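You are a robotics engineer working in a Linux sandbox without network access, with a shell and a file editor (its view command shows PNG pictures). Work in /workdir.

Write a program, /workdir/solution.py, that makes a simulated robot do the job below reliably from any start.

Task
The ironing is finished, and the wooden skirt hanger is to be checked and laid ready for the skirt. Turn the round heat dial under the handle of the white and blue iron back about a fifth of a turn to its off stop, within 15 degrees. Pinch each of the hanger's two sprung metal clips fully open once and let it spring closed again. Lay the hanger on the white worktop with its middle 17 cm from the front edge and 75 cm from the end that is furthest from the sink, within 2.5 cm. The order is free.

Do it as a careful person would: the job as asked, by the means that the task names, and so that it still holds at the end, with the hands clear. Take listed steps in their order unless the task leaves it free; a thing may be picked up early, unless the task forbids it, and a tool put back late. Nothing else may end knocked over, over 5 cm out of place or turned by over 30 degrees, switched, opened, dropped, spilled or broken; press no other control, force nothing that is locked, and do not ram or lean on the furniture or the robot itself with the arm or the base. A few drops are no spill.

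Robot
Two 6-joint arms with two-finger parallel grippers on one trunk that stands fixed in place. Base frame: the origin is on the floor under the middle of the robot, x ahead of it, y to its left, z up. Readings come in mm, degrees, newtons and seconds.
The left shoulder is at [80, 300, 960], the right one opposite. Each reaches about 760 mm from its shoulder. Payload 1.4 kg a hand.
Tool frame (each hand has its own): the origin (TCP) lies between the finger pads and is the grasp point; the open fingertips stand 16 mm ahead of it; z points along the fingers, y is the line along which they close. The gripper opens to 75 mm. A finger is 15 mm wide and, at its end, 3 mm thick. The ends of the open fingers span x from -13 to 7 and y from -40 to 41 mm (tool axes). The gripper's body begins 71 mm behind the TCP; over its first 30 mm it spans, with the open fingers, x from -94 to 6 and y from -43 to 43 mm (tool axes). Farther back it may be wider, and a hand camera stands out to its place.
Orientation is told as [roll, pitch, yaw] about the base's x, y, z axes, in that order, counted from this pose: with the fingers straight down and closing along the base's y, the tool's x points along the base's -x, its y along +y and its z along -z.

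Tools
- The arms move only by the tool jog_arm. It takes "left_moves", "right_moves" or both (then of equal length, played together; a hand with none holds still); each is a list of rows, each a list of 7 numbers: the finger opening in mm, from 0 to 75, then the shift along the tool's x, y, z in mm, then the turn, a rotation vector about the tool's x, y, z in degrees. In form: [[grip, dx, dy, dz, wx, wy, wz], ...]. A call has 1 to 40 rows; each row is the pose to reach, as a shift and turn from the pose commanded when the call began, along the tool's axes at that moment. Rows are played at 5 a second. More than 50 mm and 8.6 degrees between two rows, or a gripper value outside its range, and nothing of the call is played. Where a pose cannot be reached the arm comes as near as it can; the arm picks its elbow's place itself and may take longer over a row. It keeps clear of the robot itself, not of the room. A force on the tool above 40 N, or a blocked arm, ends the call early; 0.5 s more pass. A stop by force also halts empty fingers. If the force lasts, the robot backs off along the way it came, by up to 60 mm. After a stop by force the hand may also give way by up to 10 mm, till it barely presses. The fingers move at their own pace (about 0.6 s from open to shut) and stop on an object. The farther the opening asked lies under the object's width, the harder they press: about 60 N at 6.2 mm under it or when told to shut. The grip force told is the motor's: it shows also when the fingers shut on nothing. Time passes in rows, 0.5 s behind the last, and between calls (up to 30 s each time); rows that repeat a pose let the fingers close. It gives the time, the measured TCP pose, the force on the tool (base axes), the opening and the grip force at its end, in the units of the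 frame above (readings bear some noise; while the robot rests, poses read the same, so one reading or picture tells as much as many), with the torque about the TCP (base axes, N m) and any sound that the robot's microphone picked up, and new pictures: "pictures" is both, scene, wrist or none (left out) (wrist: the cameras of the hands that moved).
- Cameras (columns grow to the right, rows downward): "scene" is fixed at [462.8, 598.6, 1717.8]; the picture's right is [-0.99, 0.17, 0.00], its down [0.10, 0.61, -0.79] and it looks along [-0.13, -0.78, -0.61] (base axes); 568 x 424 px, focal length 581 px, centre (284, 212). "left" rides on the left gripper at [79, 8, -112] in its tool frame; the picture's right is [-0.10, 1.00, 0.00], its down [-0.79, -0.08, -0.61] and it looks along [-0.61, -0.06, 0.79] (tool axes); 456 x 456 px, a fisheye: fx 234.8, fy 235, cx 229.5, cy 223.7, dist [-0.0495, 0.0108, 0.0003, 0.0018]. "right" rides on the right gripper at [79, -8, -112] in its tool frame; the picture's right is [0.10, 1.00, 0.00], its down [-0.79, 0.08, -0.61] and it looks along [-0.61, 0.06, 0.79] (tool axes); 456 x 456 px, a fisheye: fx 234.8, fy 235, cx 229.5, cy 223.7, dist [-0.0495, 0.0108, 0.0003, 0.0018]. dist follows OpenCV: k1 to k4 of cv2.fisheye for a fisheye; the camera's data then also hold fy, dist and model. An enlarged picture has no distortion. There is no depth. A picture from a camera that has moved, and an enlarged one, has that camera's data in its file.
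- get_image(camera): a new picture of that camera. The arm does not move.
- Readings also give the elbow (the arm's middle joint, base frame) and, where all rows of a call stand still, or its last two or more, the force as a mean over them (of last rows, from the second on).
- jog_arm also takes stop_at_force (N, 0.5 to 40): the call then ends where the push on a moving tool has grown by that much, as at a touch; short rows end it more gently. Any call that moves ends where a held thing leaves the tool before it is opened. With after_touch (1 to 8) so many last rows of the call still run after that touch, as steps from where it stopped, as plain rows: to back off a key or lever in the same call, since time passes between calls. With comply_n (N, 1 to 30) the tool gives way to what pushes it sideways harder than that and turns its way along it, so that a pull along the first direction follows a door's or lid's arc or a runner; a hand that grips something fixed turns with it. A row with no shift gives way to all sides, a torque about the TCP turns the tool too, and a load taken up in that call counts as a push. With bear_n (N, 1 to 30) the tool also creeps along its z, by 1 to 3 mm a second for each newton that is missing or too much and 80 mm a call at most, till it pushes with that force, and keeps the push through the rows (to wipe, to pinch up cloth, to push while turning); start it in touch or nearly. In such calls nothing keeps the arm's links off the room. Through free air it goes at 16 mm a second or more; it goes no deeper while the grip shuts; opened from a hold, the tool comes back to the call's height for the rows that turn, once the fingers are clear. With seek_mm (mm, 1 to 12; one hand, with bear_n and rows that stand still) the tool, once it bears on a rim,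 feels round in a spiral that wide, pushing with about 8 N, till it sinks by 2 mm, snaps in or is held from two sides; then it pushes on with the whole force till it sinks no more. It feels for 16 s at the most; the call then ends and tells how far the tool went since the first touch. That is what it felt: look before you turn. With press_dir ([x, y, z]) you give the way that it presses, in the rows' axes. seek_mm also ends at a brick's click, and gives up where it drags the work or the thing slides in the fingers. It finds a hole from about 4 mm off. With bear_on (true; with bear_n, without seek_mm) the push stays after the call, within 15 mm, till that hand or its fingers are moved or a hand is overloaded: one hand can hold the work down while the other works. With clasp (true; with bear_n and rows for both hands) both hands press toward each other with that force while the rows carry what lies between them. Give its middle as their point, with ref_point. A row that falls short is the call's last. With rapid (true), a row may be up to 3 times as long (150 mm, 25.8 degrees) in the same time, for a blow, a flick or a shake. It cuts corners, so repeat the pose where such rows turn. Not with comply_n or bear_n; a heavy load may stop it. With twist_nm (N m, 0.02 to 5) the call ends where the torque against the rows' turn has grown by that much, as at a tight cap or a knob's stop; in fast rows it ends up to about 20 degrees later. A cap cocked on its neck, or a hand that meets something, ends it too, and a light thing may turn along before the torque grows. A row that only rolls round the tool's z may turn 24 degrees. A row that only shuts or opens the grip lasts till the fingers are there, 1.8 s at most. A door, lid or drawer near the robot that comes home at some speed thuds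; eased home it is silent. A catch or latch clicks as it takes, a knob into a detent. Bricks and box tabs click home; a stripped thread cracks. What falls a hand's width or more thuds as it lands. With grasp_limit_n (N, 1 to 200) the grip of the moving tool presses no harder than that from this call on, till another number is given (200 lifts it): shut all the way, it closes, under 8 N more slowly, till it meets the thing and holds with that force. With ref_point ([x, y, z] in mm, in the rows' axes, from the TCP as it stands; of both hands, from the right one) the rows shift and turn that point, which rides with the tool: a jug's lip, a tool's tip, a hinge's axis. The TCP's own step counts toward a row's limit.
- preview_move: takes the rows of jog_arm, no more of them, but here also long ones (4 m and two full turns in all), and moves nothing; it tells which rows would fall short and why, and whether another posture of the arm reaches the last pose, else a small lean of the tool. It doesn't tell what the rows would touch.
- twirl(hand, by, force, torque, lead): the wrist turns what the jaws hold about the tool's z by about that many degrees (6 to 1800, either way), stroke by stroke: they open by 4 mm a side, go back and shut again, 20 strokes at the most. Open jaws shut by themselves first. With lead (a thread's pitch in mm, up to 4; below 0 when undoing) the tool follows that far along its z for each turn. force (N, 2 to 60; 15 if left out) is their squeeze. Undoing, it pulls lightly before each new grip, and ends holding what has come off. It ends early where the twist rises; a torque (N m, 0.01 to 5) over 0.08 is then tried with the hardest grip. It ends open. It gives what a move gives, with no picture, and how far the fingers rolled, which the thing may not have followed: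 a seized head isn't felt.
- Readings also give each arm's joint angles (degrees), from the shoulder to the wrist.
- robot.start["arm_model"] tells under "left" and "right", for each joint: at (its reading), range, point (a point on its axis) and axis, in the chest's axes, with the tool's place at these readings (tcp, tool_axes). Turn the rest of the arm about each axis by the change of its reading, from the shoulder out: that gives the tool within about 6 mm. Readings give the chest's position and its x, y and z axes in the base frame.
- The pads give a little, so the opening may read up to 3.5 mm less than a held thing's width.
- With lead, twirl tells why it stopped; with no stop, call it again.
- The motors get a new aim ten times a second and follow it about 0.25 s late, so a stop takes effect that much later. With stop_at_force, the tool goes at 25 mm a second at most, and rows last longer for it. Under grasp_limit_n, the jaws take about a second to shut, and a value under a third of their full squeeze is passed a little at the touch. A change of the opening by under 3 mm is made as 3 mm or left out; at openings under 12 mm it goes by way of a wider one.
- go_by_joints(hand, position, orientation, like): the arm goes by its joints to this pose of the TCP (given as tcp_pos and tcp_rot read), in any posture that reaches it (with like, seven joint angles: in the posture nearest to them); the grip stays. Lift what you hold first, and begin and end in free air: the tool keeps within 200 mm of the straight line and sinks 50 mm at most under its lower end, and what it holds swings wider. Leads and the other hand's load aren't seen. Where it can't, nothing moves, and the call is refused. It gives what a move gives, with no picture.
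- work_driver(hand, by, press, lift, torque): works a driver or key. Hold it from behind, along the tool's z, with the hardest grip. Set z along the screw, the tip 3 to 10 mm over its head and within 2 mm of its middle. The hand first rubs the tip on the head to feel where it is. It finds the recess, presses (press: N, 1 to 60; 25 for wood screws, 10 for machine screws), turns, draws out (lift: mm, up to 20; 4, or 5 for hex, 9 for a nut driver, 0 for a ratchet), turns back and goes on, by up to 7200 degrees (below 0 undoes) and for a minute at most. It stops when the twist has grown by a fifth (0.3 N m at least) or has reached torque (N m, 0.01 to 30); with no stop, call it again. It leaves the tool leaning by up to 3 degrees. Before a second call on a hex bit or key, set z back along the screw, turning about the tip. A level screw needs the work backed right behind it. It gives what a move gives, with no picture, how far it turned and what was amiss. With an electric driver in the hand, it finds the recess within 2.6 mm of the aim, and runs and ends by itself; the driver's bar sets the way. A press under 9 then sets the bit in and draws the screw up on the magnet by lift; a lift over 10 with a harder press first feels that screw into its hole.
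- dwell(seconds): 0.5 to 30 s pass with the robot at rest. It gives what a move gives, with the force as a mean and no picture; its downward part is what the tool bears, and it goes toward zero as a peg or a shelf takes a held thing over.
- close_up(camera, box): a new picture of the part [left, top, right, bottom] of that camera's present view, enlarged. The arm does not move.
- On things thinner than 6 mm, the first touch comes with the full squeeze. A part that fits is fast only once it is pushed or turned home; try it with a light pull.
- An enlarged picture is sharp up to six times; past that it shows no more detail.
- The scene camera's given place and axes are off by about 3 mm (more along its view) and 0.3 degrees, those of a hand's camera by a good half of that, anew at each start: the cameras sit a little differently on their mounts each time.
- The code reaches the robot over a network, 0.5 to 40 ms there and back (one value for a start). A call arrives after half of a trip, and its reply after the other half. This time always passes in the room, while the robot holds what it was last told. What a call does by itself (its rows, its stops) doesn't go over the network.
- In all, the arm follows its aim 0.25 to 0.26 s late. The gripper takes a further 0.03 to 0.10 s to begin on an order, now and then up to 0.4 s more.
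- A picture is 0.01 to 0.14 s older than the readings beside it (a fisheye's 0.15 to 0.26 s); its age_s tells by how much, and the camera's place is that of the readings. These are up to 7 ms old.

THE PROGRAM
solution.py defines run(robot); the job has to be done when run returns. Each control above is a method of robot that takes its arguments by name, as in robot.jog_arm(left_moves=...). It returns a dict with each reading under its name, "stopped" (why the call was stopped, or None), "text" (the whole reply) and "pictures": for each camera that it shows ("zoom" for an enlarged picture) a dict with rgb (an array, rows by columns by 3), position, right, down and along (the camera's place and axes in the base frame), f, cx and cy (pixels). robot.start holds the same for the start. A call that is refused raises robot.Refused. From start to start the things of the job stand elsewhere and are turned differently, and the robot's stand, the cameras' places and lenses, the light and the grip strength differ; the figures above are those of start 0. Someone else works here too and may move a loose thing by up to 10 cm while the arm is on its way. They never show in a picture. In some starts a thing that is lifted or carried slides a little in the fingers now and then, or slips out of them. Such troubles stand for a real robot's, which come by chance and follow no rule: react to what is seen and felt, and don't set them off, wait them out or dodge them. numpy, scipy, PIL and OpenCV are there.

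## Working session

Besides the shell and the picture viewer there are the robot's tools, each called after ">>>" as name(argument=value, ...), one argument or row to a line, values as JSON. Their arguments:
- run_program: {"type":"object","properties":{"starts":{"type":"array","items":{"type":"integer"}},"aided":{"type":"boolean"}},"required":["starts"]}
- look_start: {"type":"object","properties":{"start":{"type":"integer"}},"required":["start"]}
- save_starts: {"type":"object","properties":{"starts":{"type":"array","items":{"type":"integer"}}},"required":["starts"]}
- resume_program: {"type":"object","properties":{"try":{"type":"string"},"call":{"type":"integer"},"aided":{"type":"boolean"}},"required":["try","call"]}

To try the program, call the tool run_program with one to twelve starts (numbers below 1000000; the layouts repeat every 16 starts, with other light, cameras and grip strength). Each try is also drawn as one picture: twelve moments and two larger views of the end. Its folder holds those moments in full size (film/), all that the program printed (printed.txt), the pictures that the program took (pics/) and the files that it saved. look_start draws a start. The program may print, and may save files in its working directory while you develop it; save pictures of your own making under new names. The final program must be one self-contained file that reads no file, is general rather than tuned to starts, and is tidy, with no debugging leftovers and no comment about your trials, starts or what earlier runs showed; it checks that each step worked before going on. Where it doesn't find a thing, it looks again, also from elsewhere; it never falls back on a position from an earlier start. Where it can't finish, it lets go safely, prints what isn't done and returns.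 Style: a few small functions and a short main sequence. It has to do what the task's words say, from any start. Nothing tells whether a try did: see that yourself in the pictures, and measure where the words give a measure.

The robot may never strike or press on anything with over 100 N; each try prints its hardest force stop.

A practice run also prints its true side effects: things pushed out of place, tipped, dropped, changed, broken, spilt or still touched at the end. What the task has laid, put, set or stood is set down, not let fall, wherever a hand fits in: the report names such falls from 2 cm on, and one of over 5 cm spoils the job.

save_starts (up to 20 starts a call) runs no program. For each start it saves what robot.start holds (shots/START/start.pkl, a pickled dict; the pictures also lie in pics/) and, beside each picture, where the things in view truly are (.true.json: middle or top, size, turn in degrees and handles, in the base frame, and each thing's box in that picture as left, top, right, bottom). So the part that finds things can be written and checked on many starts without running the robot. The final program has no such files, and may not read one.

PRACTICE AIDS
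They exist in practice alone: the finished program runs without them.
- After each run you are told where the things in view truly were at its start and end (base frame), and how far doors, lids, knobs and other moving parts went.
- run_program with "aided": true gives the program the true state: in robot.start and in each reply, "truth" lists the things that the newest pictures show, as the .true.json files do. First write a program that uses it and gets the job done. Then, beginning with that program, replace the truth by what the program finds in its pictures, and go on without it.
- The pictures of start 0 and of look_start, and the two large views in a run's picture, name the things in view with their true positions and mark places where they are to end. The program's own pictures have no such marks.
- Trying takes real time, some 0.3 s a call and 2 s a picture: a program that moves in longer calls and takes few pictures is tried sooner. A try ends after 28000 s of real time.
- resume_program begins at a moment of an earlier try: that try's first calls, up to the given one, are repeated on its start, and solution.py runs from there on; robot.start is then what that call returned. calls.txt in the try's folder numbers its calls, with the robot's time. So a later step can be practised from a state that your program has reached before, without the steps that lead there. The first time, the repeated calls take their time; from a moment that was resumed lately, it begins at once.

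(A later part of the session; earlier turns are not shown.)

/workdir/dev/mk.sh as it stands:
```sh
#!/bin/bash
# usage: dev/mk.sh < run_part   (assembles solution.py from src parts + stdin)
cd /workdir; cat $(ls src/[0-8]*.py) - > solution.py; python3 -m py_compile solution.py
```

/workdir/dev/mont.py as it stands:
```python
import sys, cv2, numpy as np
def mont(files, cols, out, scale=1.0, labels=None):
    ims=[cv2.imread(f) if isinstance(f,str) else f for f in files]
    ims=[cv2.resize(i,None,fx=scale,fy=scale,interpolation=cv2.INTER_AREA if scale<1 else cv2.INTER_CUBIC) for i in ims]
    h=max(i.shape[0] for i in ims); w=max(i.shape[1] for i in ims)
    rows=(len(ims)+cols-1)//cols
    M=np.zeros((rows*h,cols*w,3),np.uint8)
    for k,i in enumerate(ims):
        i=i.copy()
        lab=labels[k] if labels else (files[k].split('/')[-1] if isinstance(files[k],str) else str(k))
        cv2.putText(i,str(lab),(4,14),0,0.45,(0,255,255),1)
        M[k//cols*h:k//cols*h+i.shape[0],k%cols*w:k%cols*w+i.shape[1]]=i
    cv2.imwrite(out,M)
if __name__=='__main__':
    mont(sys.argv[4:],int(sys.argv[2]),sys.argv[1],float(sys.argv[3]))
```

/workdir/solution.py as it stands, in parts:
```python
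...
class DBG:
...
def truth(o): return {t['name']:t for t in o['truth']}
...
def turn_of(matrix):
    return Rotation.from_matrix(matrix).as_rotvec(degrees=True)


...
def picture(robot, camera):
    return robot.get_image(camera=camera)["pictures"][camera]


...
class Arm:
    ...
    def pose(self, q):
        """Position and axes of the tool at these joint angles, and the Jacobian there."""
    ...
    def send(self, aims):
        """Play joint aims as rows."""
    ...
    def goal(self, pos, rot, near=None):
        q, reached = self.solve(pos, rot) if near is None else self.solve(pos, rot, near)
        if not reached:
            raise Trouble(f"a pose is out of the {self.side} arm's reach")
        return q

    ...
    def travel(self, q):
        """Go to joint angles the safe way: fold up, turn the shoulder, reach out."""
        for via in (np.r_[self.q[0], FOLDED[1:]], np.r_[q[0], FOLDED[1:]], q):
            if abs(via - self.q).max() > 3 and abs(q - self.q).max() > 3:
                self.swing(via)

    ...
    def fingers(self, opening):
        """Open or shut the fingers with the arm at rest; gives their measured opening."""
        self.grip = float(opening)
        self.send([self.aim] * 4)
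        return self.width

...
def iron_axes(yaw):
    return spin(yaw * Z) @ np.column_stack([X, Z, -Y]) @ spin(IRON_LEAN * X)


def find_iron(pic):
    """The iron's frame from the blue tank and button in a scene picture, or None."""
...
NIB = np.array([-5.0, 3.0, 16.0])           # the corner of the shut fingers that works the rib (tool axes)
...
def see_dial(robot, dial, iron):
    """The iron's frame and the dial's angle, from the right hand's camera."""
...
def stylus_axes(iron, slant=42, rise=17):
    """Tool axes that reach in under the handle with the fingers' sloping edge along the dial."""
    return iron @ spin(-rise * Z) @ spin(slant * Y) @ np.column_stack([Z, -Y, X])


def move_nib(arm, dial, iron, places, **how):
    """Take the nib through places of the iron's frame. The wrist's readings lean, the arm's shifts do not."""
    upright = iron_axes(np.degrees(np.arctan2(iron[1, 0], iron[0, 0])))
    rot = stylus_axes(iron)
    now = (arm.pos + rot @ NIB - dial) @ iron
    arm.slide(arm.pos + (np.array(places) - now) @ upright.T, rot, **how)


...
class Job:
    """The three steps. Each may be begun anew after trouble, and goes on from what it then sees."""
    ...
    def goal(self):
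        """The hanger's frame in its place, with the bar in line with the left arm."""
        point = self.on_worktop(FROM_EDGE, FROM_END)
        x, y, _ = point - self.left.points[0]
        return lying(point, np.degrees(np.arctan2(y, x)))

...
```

>>> run_program(
  starts=[1,0],
  aided=true,
)

```text
start 1: the program ran to its end; ended at 316 s after 166 calls; force stops 0; side effects: none; picture: runs/015_start1/film.png
truly, at the start (base frame, mm): steam iron heat dial middle [625.0, -471.0, 1018.0], turned to 70.0 degrees (shut 0.0, open 270.0); skirt hanger left clip middle [629.0, -260.0, 923.0], turned to -0.0 degrees (shut 0.0, open 22.0); skirt hanger right clip middle [409.0, -260.0, 923.0], turned to -0.0 degrees (shut 0.0, open 22.0); skirt hanger middle [519.0, -281.0, 916.0], turned -180.0 degrees; white worktop top [530.0, -50.0, 910.0], turned -180.0 degrees; washer programme dial middle [349.0, 270.0, 754.0], turned to 0.0 degrees (shut 0.0, open 300.0); washer start button middle [355.0, 473.0, 730.0], slid to -0.0 (shut 0.0, open 3.0); washer extra rinse button middle [355.0, 517.0, 730.0], slid to -0.0 (shut 0.0, open 3.0); washer spin speed button middle [355.0, 561.0, 730.0], slid to -0.0 (shut 0.0, open 3.0); bucket handle middle [399.0, 81.0, 666.0], turned to -0.0 degrees (shut 0.0, open 200.0); boiler mains switch middle [261.0, -587.0, 1101.0], turned to 10.0 degrees (shut -10.0, open 10.0); steam iron middle [619.0, -469.0, 1035.0], turned 160.0 degrees; steam iron cord middle [671.0, -538.0, 918.0]; bucket middle [452.0, 5.0, 601.0], turned -180.0 degrees
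truly, at the end (base frame, mm): steam iron heat dial middle [625.0, -471.0, 1018.0], turned to 0.0 degrees (shut 0.0, open 270.0); skirt hanger left clip middle [638.0, 132.0, 923.0], turned to -0.0 degrees (shut 0.0, open 22.0); skirt hanger right clip middle [429.0, 200.0, 923.0], turned to -0.0 degrees (shut 0.0, open 22.0); skirt hanger middle [527.0, 147.0, 916.0], turned 162.0 degrees; white worktop top [530.0, -50.0, 910.0], turned -180.0 degrees; boiler mains switch middle [261.0, -587.0, 1101.0], turned to 10.0 degrees (shut -10.0, open 10.0); washer extra rinse button middle [355.0, 517.0, 730.0], slid to -0.0 (shut 0.0, open 3.0); washer start button middle [355.0, 473.0, 730.0], slid to -0.0 (shut 0.0, open 3.0); washer spin speed button middle [355.0, 561.0, 730.0], slid to -0.0 (shut 0.0, open 3.0); washer programme dial middle [349.0, 270.0, 754.0], turned to 0.0 degrees (shut 0.0, open 300.0); steam iron middle [619.0, -469.0, 1035.0], turned 160.0 degrees; detergent drawer middle [417.0, 710.0, 736.0], slid to 0.0 (shut 0.0, open 150.0)
truly, parts that move: steam iron heat dial turns from 0 (shut) to 270 (open) degrees: 70 at the start, -0 to 70 on the way, 0 at the end; skirt hanger left clip turns from 0 (shut) to 22 (open) degrees: -0 at the start, -0 to 22 on the way, -0 at the end; skirt hanger right clip turns from 0 (shut) to 22 (open) degrees: -0 at the start, -0 to 22 on the way, -0 at the end; washer programme dial turns from 0 (shut) to 300 (open) degrees: 0 at the start, 0 to 0 on the way, 0 at the end; washer start button slides from 0 (shut) to 3 (open) mm: -0 at the start, -0 to -0 on the way, -0 at the end; washer extra rinse button slides from 0 (shut) to 3 (open) mm: -0 at the start, -0 to -0 on the way, -0 at the end; washer spin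 speed button slides from 0 (shut) to 3 (open) mm: -0 at the start, -0 to -0 on the way, -0 at the end; bucket handle turns from 0 (shut) to 200 (open) degrees: -0 at the start, -0 to -0 on the way, -0 at the end
ight down err [ 0.6 -0.5  0.8] lag [ 0.4  0.4 10.1] F [3.7, 1.2, 6.3] w 50.0 t 145.8 ([478.0, -98.0, 916.0], 171.0, 0)
right down err [0.3 0.1 0.5] lag [ 1.2 -1.2 14.9] F [3.4, 1.7, 7.9] w 50.0 t 147.5 ([478.0, -98.0, 916.0], 171.0, 0)
right lift err [-1.9 -1.7 -5.2] lag [-2.8 -1.5 -2.5] F [-4.2, -2.8, -2.6] w 15.0 t 151.4 ([474.0, -99.0, 939.0], 171.0, 2)
TEXT ['stopped in row 7 (right hand): the held thing left the tool; the commanded pose is now the measured one']
Trouble in the step 'pinch both clips': the right arm was held up (stopped in row 7 (right hand): the held thing left the tool; the commanded pose is now the measured one)
fetch [471.1 -60.2 916. ] [-1.   0.2  0. ] (1, 30)
left bar [54] [-3.6 13.1] -0.7
left bar [61] [-1.  15.6] -0.7
left down err [-0.4 -0.7 -1.5] lag [-2.2 -1.6 -2.6] F [1.8, -3.6, 1.5] w 50.0 t 191.3 ([464.0, -55.0, 916.0], 168.0, 0)
left down err [-0.2 -0.7 -1.9] lag [-2.3 -3.2 11.8] F [2.0, -4.0, 6.2] w 50.0 t 192.9 ([464.0, -55.0, 916.0], 168.0, 0)
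left lift err [-2.3  1.1 -4.2] lag [-4.7 -0.8 -2. ] F [-3.4, 4.0, -3.4] w 15.0 t 197.0 ([461.0, -54.0, 943.0], 168.0, 1)
 held [ 4.5 -4.9 -8.2] 0.8
 held [ 0.  -0.   0.1] -0.1
 pinch -1 0 err [ 0.2  0.7 -0.5] lag [-3.2 -2.5  2.3] w 45.8 (-0.0, array([-1.7,  0.9, -2. ]))
TEXT ['heard: thud']
 pinch -1 0 err [-1.5  0.1  0.9] lag [-1.  -2.2  2.8] w 17.5 (22.0, array([-2. ,  0.7, -0.3]))
 held [ 2.2 -1.3  0.1] 1.6
 held [ 1.5 -0.9  0.4] 0.3
 pinch 1 0 err [-0.4 -0.8 -2.6] lag [-4.3 -2.3 -3.1] w 46.5 (-0.0, array([-0.8,  1.7, -3.8]))
TEXT ['heard: thud']
 pinch 1 0 err [-0.4 -1.  -1.5] lag [-3.8 -1.5 -2.4] w 17.1 (22.0, array([-0.8,  1.7, -3.8]))
left down err [ 6.3 -1.2  3.1] lag [ 3.  -3.8  8.6] F [-0.2, -0.5, 1.4] w 15.0 t 266.3 ([534.0, 148.0, 921.0], 161.0, 2)
miss 8.2
fetch [541.4 143.9 916. ] [-0.9  0.3  0. ] (1, 20)
left bar [62] [-5.9 10.2] -0.6
left bar [69] [-4.7 11.4] -0.7
left down err [ 0.1  0.1 -1.4] lag [-0.3 -2.1  6.8] F [4.4, -1.2, 5.1] w 50.0 t 292.5 ([533.0, 148.0, 916.0], 161.0, 0)
left down err [ 0.1  0.  -1.7] lag [-0.3 -2.2 11.5] F [3.4, -1.2, 6.9] w 50.0 t 294.0 ([533.0, 148.0, 916.0], 161.0, 0)
left lift err [-2.9  0.7 -4.5] lag [-4.1 -2.6 -2.8] F [-5.8, 0.8, -2.7] w 15.0 t 298.1 ([530.0, 147.0, 943.0], 161.0, 2)
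left down err [-0.3  0.5 -0.2] lag [-2.  -0.  -2.8] F [2.8, -0.7, -0.2] w 15.0 t 302.9 ([526.0, 147.0, 918.0], 162.0, 2)
left down err [ 0.3 -0.4 -2. ] lag [-0.3  0.   9. ] F [3.3, 0.0, 6.1] w 15.0 t 304.7 ([527.0, 146.0, 917.0], 162.0, 1)
miss 1.8

start 0: the program ran to its end; ended at 513 s after 360 calls; force stops 0; side effects: none; picture: runs/015_start0/film.png
truly, at the start (base frame, mm): steam iron heat dial middle [575.0, -571.0, 1018.0], turned to 70.0 degrees (shut 0.0, open 270.0); skirt hanger left clip middle [553.0, -176.0, 923.0], turned to -0.0 degrees (shut 0.0, open 22.0); skirt hanger right clip middle [333.0, -176.0, 923.0], turned to -0.0 degrees (shut 0.0, open 22.0); skirt hanger middle [443.0, -197.0, 916.0], turned -180.0 degrees; white worktop top [480.0, -150.0, 910.0], turned -180.0 degrees; boiler mains switch middle [211.0, -687.0, 1101.0], turned to 10.0 degrees (shut -10.0, open 10.0); washer programme dial middle [299.0, 170.0, 754.0], turned to 0.0 degrees (shut 0.0, open 300.0); washer start button middle [305.0, 373.0, 730.0], slid to -0.0 (shut 0.0, open 3.0); washer extra rinse button middle [305.0, 417.0, 730.0], slid to -0.0 (shut 0.0, open 3.0); washer spin speed button middle [305.0, 461.0, 730.0], slid to -0.0 (shut 0.0, open 3.0); steam iron middle [569.0, -569.0, 1035.0], turned 160.0 degrees; detergent drawer middle [367.0, 610.0, 736.0], slid to 0.0 (shut 0.0, open 150.0); steam iron cord middle [621.0, -638.0, 918.0]; handkerchief middle [718.0, 422.0, 918.0], its own corners [[817.0, 533.0, 919.0], [610.0, 518.0, 918.0], [619.0, 311.0, 918.0], [826.0, 324.0, 918.0]], 100% lying open
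truly, at the end (base frame, mm): steam iron heat dial middle [573.0, -577.0, 1018.0], turned to 9.1 degrees (shut 0.0, open 270.0); skirt hanger left clip middle [589.0, 11.0, 923.0], turned to -0.0 degrees (shut 0.0, open 22.0); skirt hanger right clip middle [403.0, 129.0, 923.0], turned to -0.0 degrees (shut 0.0, open 22.0); skirt hanger middle [485.0, 52.0, 916.0], turned 148.0 degrees; white worktop top [480.0, -150.0, 910.0], turned -180.0 degrees; washer spin speed button middle [305.0, 461.0, 730.0], slid to -0.0 (shut 0.0, open 3.0); washer extra rinse button middle [305.0, 417.0, 730.0], slid to -0.0 (shut 0.0, open 3.0); washer start button middle [305.0, 373.0, 730.0], slid to -0.0 (shut 0.0, open 3.0); detergent drawer middle [367.0, 610.0, 736.0], slid to 0.0 (shut 0.0, open 150.0); steam iron middle [566.0, -575.0, 1035.0], turned 164.0 degrees; washer programme dial middle [299.0, 170.0, 754.0], turned to 0.0 degrees (shut 0.0, open 300.0)
truly, parts that move: steam iron heat dial turns from 0 (shut) to 270 (open) degrees: 70 at the start, 9 to 70 on the way, 9.1 at the end; skirt hanger left clip turns from 0 (shut) to 22 (open) degrees: -0 at the start, -0 to 22 on the way, -0 at the end; skirt hanger right clip turns from 0 (shut) to 22 (open) degrees: -0 at the start, -0 to 17.5 on the way, -0 at the end; boiler mains switch turns from -10 (shut) to 10 (open) degrees: 10 at the start, 10 to 10 on the way, 10 at the end; washer programme dial turns from 0 (shut) to 300 (open) degrees: 0 at the start, 0 to 0 on the way, 0 at the end; washer start button slides from 0 (shut) to 3 (open) mm: -0 at the start, -0 to -0 on the way, -0 at the end; washer extra rinse button slides from 0 (shut) to 3 (open) mm: -0 at the start, -0 to -0 on the way, -0 at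 the end; washer spin speed button slides from 0 (shut) to 3 (open) mm: -0 at the start, -0 to -0 on the way, -0 at the end
 1.8] rot [-0.1 -0.5  0.4] dial [ 554.7 -580.8 1040.2] ang 9.0 n 41 res 0.9 J456 [-33. 138. -65.] F [2.7, 1.2, 1.7] true 9.1 [577.0, -578.0, 1019.0]
nib [-47.4  32.6  12.4] rot [-2.   0.4 -1.3] dial [ 556.8 -576.5 1038.7] ang 7.2 n 62 res 0.6 J456 [-32. 146. -64.] F [-0.2, -0.8, -2.2] true 9.1 [577.0, -578.0, 1019.0]
Trouble in the step 'turn the iron's dial off': the dial is not at its off stop
NOT DONE: turn the iron's dial off
goal [468.2  43.2 910. ] yaw 1.25 [12.   0.6  4.7  2.1]
right bar [52] None None
Trouble in the step 'pinch both clips': the hanger is no longer where it was seen
right bar [75] [5.5 4.6] -0.7
right bar [73] [2.2 5.4] -1.0
right down err [-2.4 -0.3  5.8] lag [-3.9  0.5 19.1] F [1.9, -1.7, 7.3] w 49.6 t 388.5 ([497.0, -272.0, 916.0], -180.0, 0)
right lift err [-2.3  0.3 -4.1] lag [-5.3  3.3  2.5] F [-4.3, -0.2, -2.2] w 15.3 t 392.4 ([496.0, -272.0, 935.0], 180.0, 1)
right down err [-0.8  1.   8.7] lag [-5.9  2.3 12.3] F [3.6, 4.1, 5.0] w 15.0 t 400.6 ([420.0, -55.0, 918.0], 171.0, 4)
fetch [422.3 -52.8 916. ] [-1.   0.2  0. ] (1, 25)
left bar [65] [ 2.9 17. ] 0.6
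left bar [62] [ 4.2 17.6] 1.3
left down err [ 0.8  0.2 -3.5] lag [-0.4 -0.6  5.8] F [0.3, 0.1, 1.7] w 50.0 t 426.9 ([420.0, -55.0, 916.0], 171.0, 0)
left down err [ 1.  -0.1 -5.3] lag [-0.2 -1.1  9.3] F [-1.6, 2.0, 2.6] w 50.0 t 428.4 ([420.0, -55.0, 916.0], 171.0, 0)
left down err [-0.1 -1.2 -5.3] lag [ 0.5 -0.5 14.3] F [1.3, -2.9, 6.2] w 50.0 t 430.1 ([420.0, -55.0, 916.0], 171.0, 0)
left lift err [-1.6  3.1 -6.4] lag [-3.2  2.7 -3.4] F [-3.2, 3.9, -3.2] w 15.0 t 434.2 ([418.0, -50.0, 944.0], 171.0, 1)
 held [-8.4 11.9  3.8] 0.3
 held [-0.4  0.5 -2.8] 0.4
 pinch -1 0 err [ 0.1  0.1 -1.2] lag [-5.9 -0.6  5.5] w 45.2 (-0.0, array([ 10.7,  -2.8, -13.6]))
TEXT ['heard: thud']
 pinch -1 0 err [-1.   0.2  1. ] lag [-4.2  0.1  7.1] w 16.3 (22.0, array([ 11.2,  -2.7, -12.3]))
 held [10.8 -0.3 27.4] 2.6
 held [ 2.9 -1.8 -4.9] 1.8
 pinch 1 0 err [ 1.5  1.  -2.5] lag [-8.  -1.8  3.9] w 46.2 (-0.0, array([-12.8,   2. , -20.9]))
 pinch 1 0 err [ 1.2 -0.1 -1.3] lag [-6.8 -0.6  4. ] w 17.0 (17.5, array([-12.2,   2.1, -19.7]))
left down err [-0.1 -1.2 -3.1] lag [-2.2  0.5  2.6] F [0.4, -0.6, 1.2] w 15.0 t 498.3 ([482.0, 53.0, 919.0], 148.0, 1)
left down err [ 2.  -1.  -6.5] lag [-1.2 -1.3  4. ] F [1.6, -0.6, 1.6] w 15.0 t 499.9 ([484.0, 52.0, 916.0], 148.0, 1)
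left down err [ 2.6 -1.2 -6.9] lag [-0.5 -1.5  8.8] F [3.5, -1.8, 5.2] w 15.0 t 501.4 ([485.0, 52.0, 916.0], 148.0, 1)
miss 5.3
```

```bash
cd /workdir
head -45 runs/015_start0/printed.txt | cut -c1-170; grep -n "^nib" runs/015_start1/printed.txt | cut -c1-170
```

```text
nib [-102.    20.5   38.7] rot [ 3.2  6.5 -3.2] dial [ 560.7 -568.7 1031.9] ang 70.4 n 64 res 1.2 J456 [  5. 158. -42.] F [-3.8, -1.0, 0.0] true 70.0 [579.0, -572.0, 1019
nib [-60.7  29.9  11.8] rot [0.  0.6 0.3] dial [ 558.  -572.8 1035.6] ang 69.6 n 64 res 0.8 J456 [-21. 151. -57.] F [5.1, 0.5, 0.4] true 70.0 [579.0, -572.0, 1019.0]
nib [-15.6  29.7   8.1] rot [ 1.8  0.3 -0.6] dial [ 558.7 -573.8 1039.2] ang 69.5 n 43 res 0.7 J456 [-22. 146. -58.] F [4.6, 0.0, -1.2] true 70.0 [579.0, -572.0, 1019.0]
nib [-0.2 30.1  3.5] rot [ 0.5 -0.4  0.4] dial [ 557.8 -574.  1038.5] ang None n 38 res 0.8 J456 [-28. 143. -62.] F [-3.2, 1.8, 2.3] true 70.0 [579.0, -572.0, 1019.0]
nib [-0.1 30.1  3.2] rot [ 0.1 -0.1  0.6] dial [ 557.1 -574.  1038.6] ang None n 39 res 1.0 J456 [-29. 143. -63.] F [1.5, 0.5, 2.4] true 70.0 [579.0, -572.0, 1019.0]
nib [-0.2 30.2  3.4] rot [ 0.1 -0.2  0.4] dial [ 557.4 -574.1 1038.5] ang None n 40 res 1.0 J456 [-29. 143. -63.] F [0.4, 1.8, 2.0] true 70.0 [579.0, -572.0, 1019.0]
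Trouble in the step 'turn the iron's dial off': the right arm was held up (None)
nib [-102.2   19.4   41.2] rot [ 3.8  6.8 -3.8] dial [ 560.9 -568.8 1032.1] ang 47.0 n 71 res 1.2 J456 [  6. 159. -41.] F [-5.7, -1.2, -0.6] true 47.2 [579.0, -572.0, 101
nib [-61.4  32.2  11.2] rot [ 0.1 -0.   0.1] dial [ 558.6 -572.7 1035.6] ang 46.0 n 65 res 1.0 J456 [-21. 151. -57.] F [3.5, 0.7, 0.4] true 47.2 [579.0, -572.0, 1019.0]
nib [-16.6  32.3   9.4] rot [ 1.7 -0.3  0. ] dial [ 559.2 -574.1 1039.2] ang 46.0 n 46 res 0.6 J456 [-23. 145. -59.] F [3.1, -0.4, -0.3] true 47.2 [579.0, -572.0, 1019.0]
nib [-0.  32.1  2.9] rot [ 0.3 -0.6  0.4] dial [ 557.9 -574.2 1038.3] ang 46.7 n 40 res 0.8 J456 [-29. 143. -62.] F [-0.3, 1.7, 3.1] true 47.2 [579.0, -573.0, 1019.0]
nib [ 0.3 31.5  1.8] rot [-0.  -0.6  0.7] dial [ 556.3 -573.8 1038.4] ang 46.6 n 43 res 0.7 J456 [-30. 143. -63.] F [3.2, -0.4, 2.9] true 47.2 [579.0, -573.0, 1019.0]
nib [-0.2 30.   3.3] rot [-0.1 -0.2  0.5] dial [ 556.9 -574.3 1038.7] ang 46.7 n 39 res 1.0 J456 [-30. 143. -63.] F [2.6, 1.2, 1.5] true 47.2 [579.0, -573.0, 1019.0]
nib [-49.7  30.6  13.1] rot [-1.7  1.3 -1.5] dial [ 558.9 -569.7 1037.3] ang 46.0 n 63 res 0.9 J456 [-26. 151. -61.] F [-0.3, -0.6, -3.8] true 47.2 [579.0, -573.0, 1019.0
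nib [-18.   32.4   9.7] rot [1.1 0.  0. ] dial [ 558.6 -574.1 1039.4] ang 46.0 n 46 res 0.5 J456 [-24. 145. -60.] F [4.7, -0.6, -1.1] true 47.2 [579.0, -573.0, 1019.0]
nib [-1.6 31.5  4.1] rot [ 1.1 -0.3  0.9] dial [ 557.3 -575.  1039. ] ang 46.2 n 38 res 1.1 J456 [-27. 142. -61.] F [-0.4, 1.1, 1.5] true 47.2 [579.0, -573.0, 1019.0]
nib [-0.4 31.5  2.9] rot [-0.2 -0.7  0.4] dial [ 556.2 -574.5 1038.9] ang 46.4 n 43 res 0.8 J456 [-31. 143. -63.] F [1.8, 1.4, 2.1] true 47.2 [579.0, -573.0, 1019.0]
nib [-0.9 29.6  3.3] rot [-0.  -0.4  0.8] dial [ 555.8 -574.6 1040. ] ang 46.4 n 41 res 0.8 J456 [-31. 142. -63.] F [4.0, 1.1, 0.5] true 47.2 [579.0, -573.0, 1019.0]
nib [-46.7  31.9  13.2] rot [-1.5  1.2 -2.1] dial [ 558.9 -570.9 1037.1] ang 46.1 n 62 res 0.6 J456 [-27. 151. -62.] F [-3.8, -1.4, -2.6] true 47.2 [579.0, -574.0, 1019.0
nib [-16.6  31.3   8.5] rot [0.5 0.3 0.1] dial [ 557.6 -574.9 1039.6] ang 46.1 n 44 res 0.5 J456 [-26. 144. -61.] F [3.0, 0.0, -1.1] true 47.2 [579.0, -574.0, 1019.0]
nib [-0.  30.   2.2] rot [ 0.5 -0.1  0.8] dial [ 556.3 -575.1 1039.2] ang 46.4 n 39 res 0.9 J456 [-29. 142. -62.] F [-4.5, 2.5, 1.7] true 47.2 [579.0, -574.0, 1019.0]
nib [ 0.1 30.9  3. ] rot [ 0.  -0.5  0.1] dial [ 556.8 -575.7 1038.8] ang 46.9 n 41 res 1.0 J456 [-30. 142. -63.] F [-1.8, 1.5, 2.5] true 47.2 [579.0, -574.0, 1019.0]
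nib [-48.2  31.6  11.9] rot [-1.8  1.1 -1.3] dial [ 558.6 -571.  1037.4] ang 7.0 n 63 res 0.9 J456 [-28. 150. -62.] F [-0.2, -0.2, -2.1] true 9.0 [579.0, -574.0, 1019.0]
Trouble in the step 'turn the iron's dial off': the dial is not at its off stop
nib [-105.3   19.7   35.7] rot [ 2.7  6.4 -4.8] dial [ 559.8 -571.2 1031.6] ang 6.6 n 71 res 1.4 J456 [  6. 159. -41.] F [-1.5, -0.3, 0.9] true 9.0 [579.0, -574.0, 1019.0
nib [-58.   29.8  11.3] rot [ 0.7  0.3 -0.9] dial [ 558.4 -574.2 1036.7] ang 6.7 n 68 res 0.5 J456 [-20. 150. -56.] F [6.7, 0.3, 0.2] true 9.0 [579.0, -574.0, 1019.0]
nib [-14.5  30.7   8.6] rot [ 1.5 -0.2  0.3] dial [ 557.7 -575.2 1040.2] ang 7.9 n 46 res 0.7 J456 [-25. 143. -59.] F [4.6, 0.2, -0.8] true 9.0 [579.0, -574.0, 1019.0]
nib [-0.4 31.2  3. ] rot [ 0.7 -0.1  0.5] dial [ 556.6 -575.9 1039. ] ang 8.7 n 43 res 0.9 J456 [-28. 142. -62.] F [-0.3, 0.6, 1.5] true 9.0 [578.0, -574.0, 1019.0]
nib [-0.4 31.6  3.2] rot [ 0.2 -0.5  0.2] dial [ 556.2 -576.2 1039. ] ang 9.0 n 45 res 0.8 J456 [-30. 142. -63.] F [2.3, -0.6, 1.3] true 9.0 [578.0, -574.0, 1019.0]
nib [-0.4 31.4  2.9] rot [-0.1 -0.5  0.5] dial [ 556.3 -576.3 1038.8] ang 9.5 n 41 res 0.6 J456 [-31. 142. -63.] F [-0.2, 1.5, 2.0] true 9.0 [578.0, -574.0, 1019.0]
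nib [-47.8  31.   11.9] rot [-1.7  0.9 -1.5] dial [ 558.3 -571.9 1037.2] ang 7.1 n 63 res 0.5 J456 [-28. 149. -62.] F [-0.2, -0.8, -2.4] true 9.0 [578.0, -574.0, 1019.0]
nib [-17.2  32.2   8.6] rot [ 0.8 -0.3  0.5] dial [ 557.6 -575.8 1039.9] ang 8.0 n 46 res 0.9 J456 [-27. 143. -61.] F [5.4, -0.5, -0.4] true 9.0 [578.0, -574.0, 1019.0]
nib [-2.  30.7  6.2] rot [ 0.6 -0.2  0.2] dial [ 557.3 -577.1 1039.4] ang 8.6 n 44 res 1.0 J456 [-29. 141. -62.] F [-0.1, 1.1, 1.7] true 9.0 [578.0, -575.0, 1019.0]
nib [-1.2 31.3  3.7] rot [ 0.6 -0.4  0.5] dial [ 556.  -577.4 1039.2] ang 9.0 n 42 res 0.9 J456 [-30. 141. -63.] F [-0.2, 2.5, 1.7] true 9.0 [578.0, -575.0, 1019.0]
nib [-0.7 31.   3.9] rot [-0.  -0.2  0.4] dial [ 555.8 -577.3 1039.2] ang 9.0 n 43 res 0.8 J456 [-31. 141. -64.] F [0.2, 1.7, 2.4] true 9.0 [578.0, -575.0, 1019.0]
nib [-46.6  34.1  12.8] rot [-1.8  0.8 -1.9] dial [ 558.5 -572.8 1037.5] ang 7.1 n 63 res 0.5 J456 [-29. 149. -63.] F [2.2, -1.6, -2.4] true 9.0 [578.0, -575.0, 1019.0]
nib [-16.4  31.1   8.7] rot [0.8 0.4 0. ] dial [ 557.3 -576.9 1040.1] ang 7.8 n 46 res 0.6 J456 [-27. 143. -61.] F [3.1, 0.8, -1.3] true 9.0 [578.0, -575.0, 1019.0]
nib [ 0.6 27.7  3.1] rot [0.7 0.  0.2] dial [ 556.1 -577.3 1039.5] ang 8.4 n 35 res 0.9 J456 [-29. 140. -63.] F [-4.4, 1.5, -0.1] true 9.0 [578.0, -575.0, 1019.0]
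nib [-47.9  33.   10.8] rot [-1.8  0.6 -1.3] dial [ 558.1 -573.3 1037.8] ang 7.0 n 63 res 0.6 J456 [-29. 148. -63.] F [-0.2, -1.1, -2.1] true 9.0 [578.0, -575.0, 1019.0]
Trouble in the step 'turn the iron's dial off': the dial is not at its off stop
nib [-104.2   19.4   37.3] rot [ 3.   6.4 -4. ] dial [ 558.6 -574.7 1033.4] ang 6.7 n 72 res 1.3 J456 [  1. 157. -44.] F [0.6, 0.8, 1.8] true 9.0 [578.0, -575.0, 1019.0]
nib [-57.1  29.5  11.7] rot [ 0.9  0.3 -0.9] dial [ 557.8 -576.3 1037.3] ang 6.9 n 68 res 0.8 J456 [-22. 148. -57.] F [4.6, 0.2, -0.1] true 9.0 [578.0, -575.0, 1019.0]
nib [-14.5  30.2   7.5] rot [1.4 0.1 0.5] dial [ 557.1 -577.2 1040.6] ang 7.9 n 46 res 0.8 J456 [-26. 142. -61.] F [4.8, -0.1, -0.3] true 9.0 [578.0, -575.0, 1019.0]
nib [-0.1 29.6  3.2] rot [ 0.6 -0.2  0.3] dial [ 556.3 -577.3 1039.7] ang 8.3 n 36 res 0.8 J456 [-30. 140. -63.] F [0.5, 0.9, 2.2] true 9.0 [578.0, -576.0, 1019.0]
nib [ 0.  30.5  3.2] rot [ 0.1 -0.3  0.1] dial [ 556.2 -577.5 1039.3] ang 8.9 n 43 res 0.8 J456 [-31. 141. -63.] F [-1.4, 0.6, 1.9] true 9.0 [578.0, -576.0, 1019.0]
1:nib [-92.1  30.8  39.8] rot [ 3.  -0.1 -5. ] dial [ 623.  -468.6 1021.3] ang 70.0 n 78 res 1.1 J456 [ 63. 167. -17.] F [-0.9, 0.4, 1.1] true 70.0 [629.0, -472.0, 1019.0
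3:nib [-88.3  21.3  37.1] rot [ 1.4 -0.2 -5.4] dial [ 621.6 -465.7 1025. ] ang 68.6 n 51 res 2.4 J456 [ 57. 167. -18.] F [-6.0, -3.4, -0.1] true 70.0 [629.0, -472.0, 1019
4:nib [-61.2  39.3  12.4] rot [1.3 0.2 0.2] dial [ 622.3 -471.  1021.7] ang 69.6 n 64 res 0.5 J456 [ 15. 161. -44.] F [6.6, 1.8, 1.4] true 70.0 [629.0, -472.0, 1019.0]
5:nib [-13.8  33.4   6.6] rot [ 1.2  0.2 -0.6] dial [ 622.4 -470.9 1021.6] ang 69.4 n 47 res 0.6 J456 [  0. 157. -52.] F [7.0, 1.7, 0.5] true 70.0 [629.0, -472.0, 1019.0]
6:nib [ 1.7 28.1  3.7] rot [ 0.6  0.3 -0.2] dial [ 622.2 -470.8 1021.4] ang None n 38 res 0.5 J456 [ -7. 156. -57.] F [6.3, 1.1, -0.2] true 70.0 [629.0, -472.0, 1019.0]
8:nib [-50.7  37.5  11.4] rot [-1.1  0.  -0.7] dial [ 623.5 -467.6 1020.6] ang -2.2 n 62 res 1.1 J456 [  2. 162. -52.] F [-7.3, -1.2, -1.0] true 0.0 [629.0, -472.0, 1019.
```

```bash
cd /workdir && ls runs/015_start0/pics/*right.png | tail -14; python3 dev/mont.py dev/m.png 4 0.9 $(ls runs/015_start0/pics/*_right.png | tail -8)
```

```text
runs/015_start0/pics/290_right.png
runs/015_start0/pics/293_right.png
runs/015_start0/pics/298_right.png
runs/015_start0/pics/314_right.png
runs/015_start0/pics/325_right.png
runs/015_start0/pics/327_right.png
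runs/015_start0/pics/361_right.png
runs/015_start0/pics/363_right.png
runs/015_start0/pics/366_right.png
runs/015_start0/pics/368_right.png
runs/015_start0/pics/374_right.png
runs/015_start0/pics/376_right.png
runs/015_start0/pics/379_right.png
runs/015_start0/pics/381_right.png
```

View /workdir/dev/m.png

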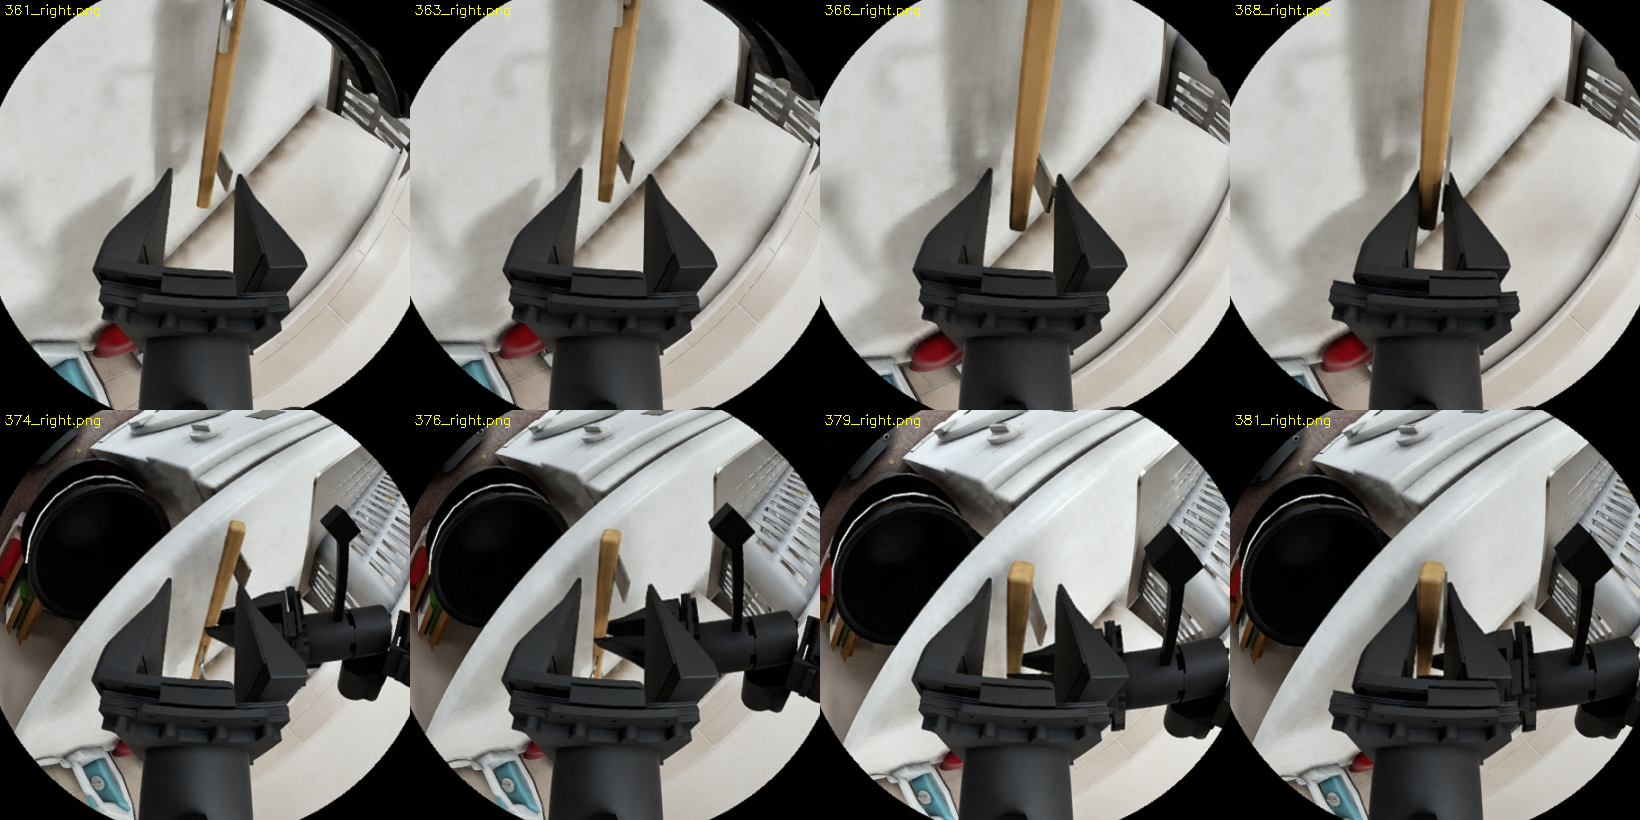

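```bash
cd /workdir
cat > dev/mkx.sh <<'E'
#!/bin/bash
# like mk.sh but the stdin part overrides run()
cd /workdir; cat $(ls src/[0-8]*.py) - > solution.py; python3 -m py_compile solution.py
E
dev/mk.sh <<'E'


def run(robot):
    job=Job(robot); arm=job.right
    dial,iron=find_iron(picture(robot,'scene')); print('scene',dial,turn_of(iron@iron_axes(-110).T))
    arm.fingers(0)
    outside = arm.goal(dial + iron @ [-115, 45, 70], stylus_axes(iron, slant=36, rise=20))
    arm.travel(outside)
    dial, iron, angle = see_dial(robot, dial, iron)
    U=iron_axes(-110); out=[]
    def show(cmd):
        nonlocal dial,iron
        o=DBG.last; lag=(arm.pos-arm.pose(arm.aim)[0])@U; dq=arm.q-arm.aim
        dial, iron, angle = see_dial(robot, dial, iron); T=truth(robot.get_image(camera='right'))['steam iron heat dial']
        print(cmd,'nib',(arm.pos+arm.rot@NIB-dial)@iron,'read',(arm.pos+arm.rot@NIB-T['pivot'])@U,'lag',lag,'dq',dq,'werr',turn_of(iron@U.T)@U,'F',np.array(o['right_ft_force'])@U,'ang',angle and round(angle),T['now'])
    for p in ([-55,35,12],[-15,34,7.5],[2,29,4.5],[2,29,4.5]):
        move_nib(arm,dial,iron,p,step=6); show(p)
    d0,i0,p0=dial,iron,arm.pos.copy(); n0=(arm.pos+arm.rot@NIB-dial)@iron; rot=stylus_axes(iron)
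    upright = iron_axes(np.degrees(np.arctan2(iron[1, 0], iron[0, 0])))
    for p in ([1.5,21,4.5],[1.5,13,4.5],[1,5,4.5],[-3,-3,4.5],[-8,-10,4.5],[-11,-16,4.5],[-14,-22,4.5]):
        q=arm.goal(p0+upright@(p-n0),rot,arm.aim); arm.send(list(np.linspace(arm.aim,q+arm.bias,4)[1:])+[q+arm.bias]); show(p)
E
```

```text
(no output)
```

>>> run_program(
  starts=[0],
  aided=true,
)

```text
start 0: the program crashed; ended at 32 s after 48 calls; force stops 0; side effects: iron dial is still touched; picture: runs/016_start0/film.png
truly, at the start (base frame, mm): steam iron heat dial middle [575.0, -571.0, 1018.0], turned to 70.0 degrees (shut 0.0, open 270.0); skirt hanger left clip middle [553.0, -176.0, 923.0], turned to -0.0 degrees (shut 0.0, open 22.0); skirt hanger right clip middle [333.0, -176.0, 923.0], turned to -0.0 degrees (shut 0.0, open 22.0); skirt hanger middle [443.0, -197.0, 916.0], turned -180.0 degrees; white worktop top [480.0, -150.0, 910.0], turned -180.0 degrees; boiler mains switch middle [211.0, -687.0, 1101.0], turned to 10.0 degrees (shut -10.0, open 10.0); washer programme dial middle [299.0, 170.0, 754.0], turned to 0.0 degrees (shut 0.0, open 300.0); washer start button middle [305.0, 373.0, 730.0], slid to -0.0 (shut 0.0, open 3.0); washer extra rinse button middle [305.0, 417.0, 730.0], slid to -0.0 (shut 0.0, open 3.0); washer spin speed button middle [305.0, 461.0, 730.0], slid to -0.0 (shut 0.0, open 3.0); steam iron middle [569.0, -569.0, 1035.0], turned 160.0 degrees; detergent drawer middle [367.0, 610.0, 736.0], slid to 0.0 (shut 0.0, open 150.0); steam iron cord middle [621.0, -638.0, 918.0]; handkerchief middle [718.0, 422.0, 918.0], its own corners [[817.0, 533.0, 919.0], [610.0, 518.0, 918.0], [619.0, 311.0, 918.0],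 [826.0, 324.0, 918.0]], 100% lying open
truly, at the end (base frame, mm): steam iron heat dial middle [575.0, -571.0, 1018.0], turned to 70.0 degrees (shut 0.0, open 270.0); skirt hanger left clip middle [553.0, -176.0, 923.0], turned to -0.0 degrees (shut 0.0, open 22.0); skirt hanger right clip middle [333.0, -176.0, 923.0], turned to -0.0 degrees (shut 0.0, open 22.0); skirt hanger middle [443.0, -197.0, 916.0], turned -180.0 degrees; white worktop top [480.0, -150.0, 910.0], turned -180.0 degrees; steam iron middle [569.0, -569.0, 1035.0], turned 160.0 degrees; steam iron cord middle [621.0, -638.0, 918.0]; stuffed rag bag middle [760.0, -494.0, 942.0]; washer programme dial middle [299.0, 170.0, 754.0], turned to 0.0 degrees (shut 0.0, open 300.0); washer start button middle [305.0, 373.0, 730.0], slid to -0.0 (shut 0.0, open 3.0); washer extra rinse button middle [305.0, 417.0, 730.0], slid to -0.0 (shut 0.0, open 3.0); washer spin speed button middle [305.0, 461.0, 730.0], slid to -0.0 (shut 0.0, open 3.0); boiler mains switch middle [211.0, -687.0, 1101.0], turned to 10.0 degrees (shut -10.0, open 10.0); sponge middle [785.0, -288.0, 930.0]; steam iron plug middle [930.0, -625.0, 1000.0], turned -90.0 degrees; detergent drawer middle [367.0, 610.0, 736.0], slid to 0.0 (shut 0.0, open 150.0)
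truly, parts that move: steam iron heat dial turns from 0 (shut) to 270 (open) degrees: 70 at the start, 70 to 70 on the way, 70 at the end; skirt hanger left clip turns from 0 (shut) to 22 (open) degrees: -0 at the start, -0 to -0 on the way, -0 at the end; skirt hanger right clip turns from 0 (shut) to 22 (open) degrees: -0 at the start, -0 to -0 on the way, -0 at the end; boiler mains switch turns from -10 (shut) to 10 (open) degrees: 10 at the start, 10 to 10 on the way, 10 at the end; washer programme dial turns from 0 (shut) to 300 (open) degrees: 0 at the start, 0 to 0 on the way, 0 at the end; washer start button slides from 0 (shut) to 3 (open) mm: -0 at the start, -0 to -0 on the way, -0 at the end; washer extra rinse button slides from 0 (shut) to 3 (open) mm: -0 at the start, -0 to -0 on the way, -0 at the end; washer spin speed button slides from 0 (shut) to 3 (open) mm: -0 at the start, -0 to -0 on the way, -0 at the end
scene [ 579.8 -580.8 1018.3] [-0.   0.   1.4]
[-55, 35, 12] nib [-59.9  27.6  12.1] read [-50.9  49.5  30.3] lag [-3.  -6.3 -0.1] dq [ 0.3  0.9 -0.7  1.3  0.5  0.6] werr [ 5.1 -0.8 -3.2] F [-2.9 -1.2 -4.4] ang 69 70.0
[-15, 34, 7.5] nib [-15.3  30.2   8.7] read [-5.8 52.6 26.2] lag [-1.9 -7.3 -0.6] dq [ 0.2  0.8 -0.   0.1  0.   0.1] werr [ 5.3 -0.4 -1.6] F [-1.7 -2.3 -4.1] ang 69 70.0
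[2, 29, 4.5] nib [-0.3 30.9  2.9] read [ 9.3 52.9 22.3] lag [-3.8  6.6 -0.1] dq [ 0.4 -0.9 -0.3  1.1  0.   0.8] werr [ 5.3 -0.5 -1. ] F [-1.   1.1  1.5] ang None 70.0
[2, 29, 4.5] nib [-0.3 31.4  2.9] read [ 9.7 53.4 22.5] lag [-4.6  7.5 -2.7] dq [ 0.4 -0.8 -0.2  0.1 -0.8  0.5] werr [ 5.2 -0.4 -1.1] F [-1.   3.  -0.5] ang None 70.0
[1.5, 21, 4.5] nib [ 0.2 27.4  2.3] read [ 9.8 49.9 22.6] lag [-3.6  7.  -2.1] dq [ 0.3 -0.7 -0.7  1.1 -0.3  0.3] werr [ 5.7 -0.6 -0.8] F [-0.3  2.1 -0.3] ang None 70.0
[1.5, 13, 4.5] nib [ 0.4 19.6  3.9] read [10.  41.6 23. ] lag [-3.4  6.7 -1.7] dq [ 0.3 -0.7 -0.6  1.  -0.2  0.4] werr [ 5.6 -0.2 -1.1] F [-1.1  1.6  0.4] ang None 70.0
[1, 5, 4.5] nib [ 1.3 19.5  3.2] read [10.7 40.8 23. ] lag [-2.2 13.6 -1.7] dq [ 0.2 -1.3 -0.5  0.3 -0.1  0.3] werr [ 5.8 -0.2 -1. ] F [0.2 2.6 0.2] ang None 70.0
[-3, -3, 4.5] nib [ 1.2 19.3  2.7] read [ 9.7 40.  22.7] lag [ 0.7 20.5 -2. ] dq [-0.  -1.8 -0.7 -0.3  0.2  0.3] werr [ 5.8 -0.1 -1.1] F [0.6 4.4 2.8] ang None 70.0
[-8, -10, 4.5] nib [ 1.5 19.5  3.4] read [ 7.1 39.3 22.9] lag [ 2.9 26.4 -1.8] dq [-0.2 -2.2 -0.6 -1.7  0.5  0.2] werr [ 5.8  0.5 -1.2] F [0.7 4.8 3.5] ang 69 70.0
[-11, -16, 4.5] nib [ 1.8 19.8  2.7] read [ 7.2 38.8 22.9] lag [ 5.9 31.7 -1.8] dq [-0.5 -2.5 -0.7 -2.2  0.7  0. ] werr [ 5.8  0.5 -1.2] F [0.6 5.3 3.8] ang 70 70.0
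Traceback (most recent call last):
  File "solution.py", line 780, in run
    q=arm.goal(p0+upright@(p-n0),rot,arm.aim); arm.send(list(np.linspace(arm.aim,q+arm.bias,4)[1:])+[q+arm.bias]); show(p)
                                               ~~~~~~~~^^^^^^^^^^^^^^^^^^^^^^^^^^^^^^^^^^^^^^^^^^^^^^^^^^^^^^^^^^
  File "solution.py", line 201, in send
    raise Trouble(f"the {self.side} arm was held up ({reply['stopped']})")
<run_path>.Trouble: the right arm was held up (None)
```

```bash
cd /workdir && grep -h "^TEXT" runs/*/printed.txt | grep -v "heard" | cut -c1-260 | sort | uniq -c | sort -rn | head -8; grep -il "short" runs/*/printed.txt | head; grep -hi "short" runs/00[2-9]*/printed.txt | cut -c1-300 | head -5
```

```text
      1 TEXT ['stopped in row 7 (right hand): the held thing left the tool; the commanded pose is now the measured one']
      1 TEXT ['stopped in row 14 (right hand): the held thing left the tool; the commanded pose is now the measured one']
```

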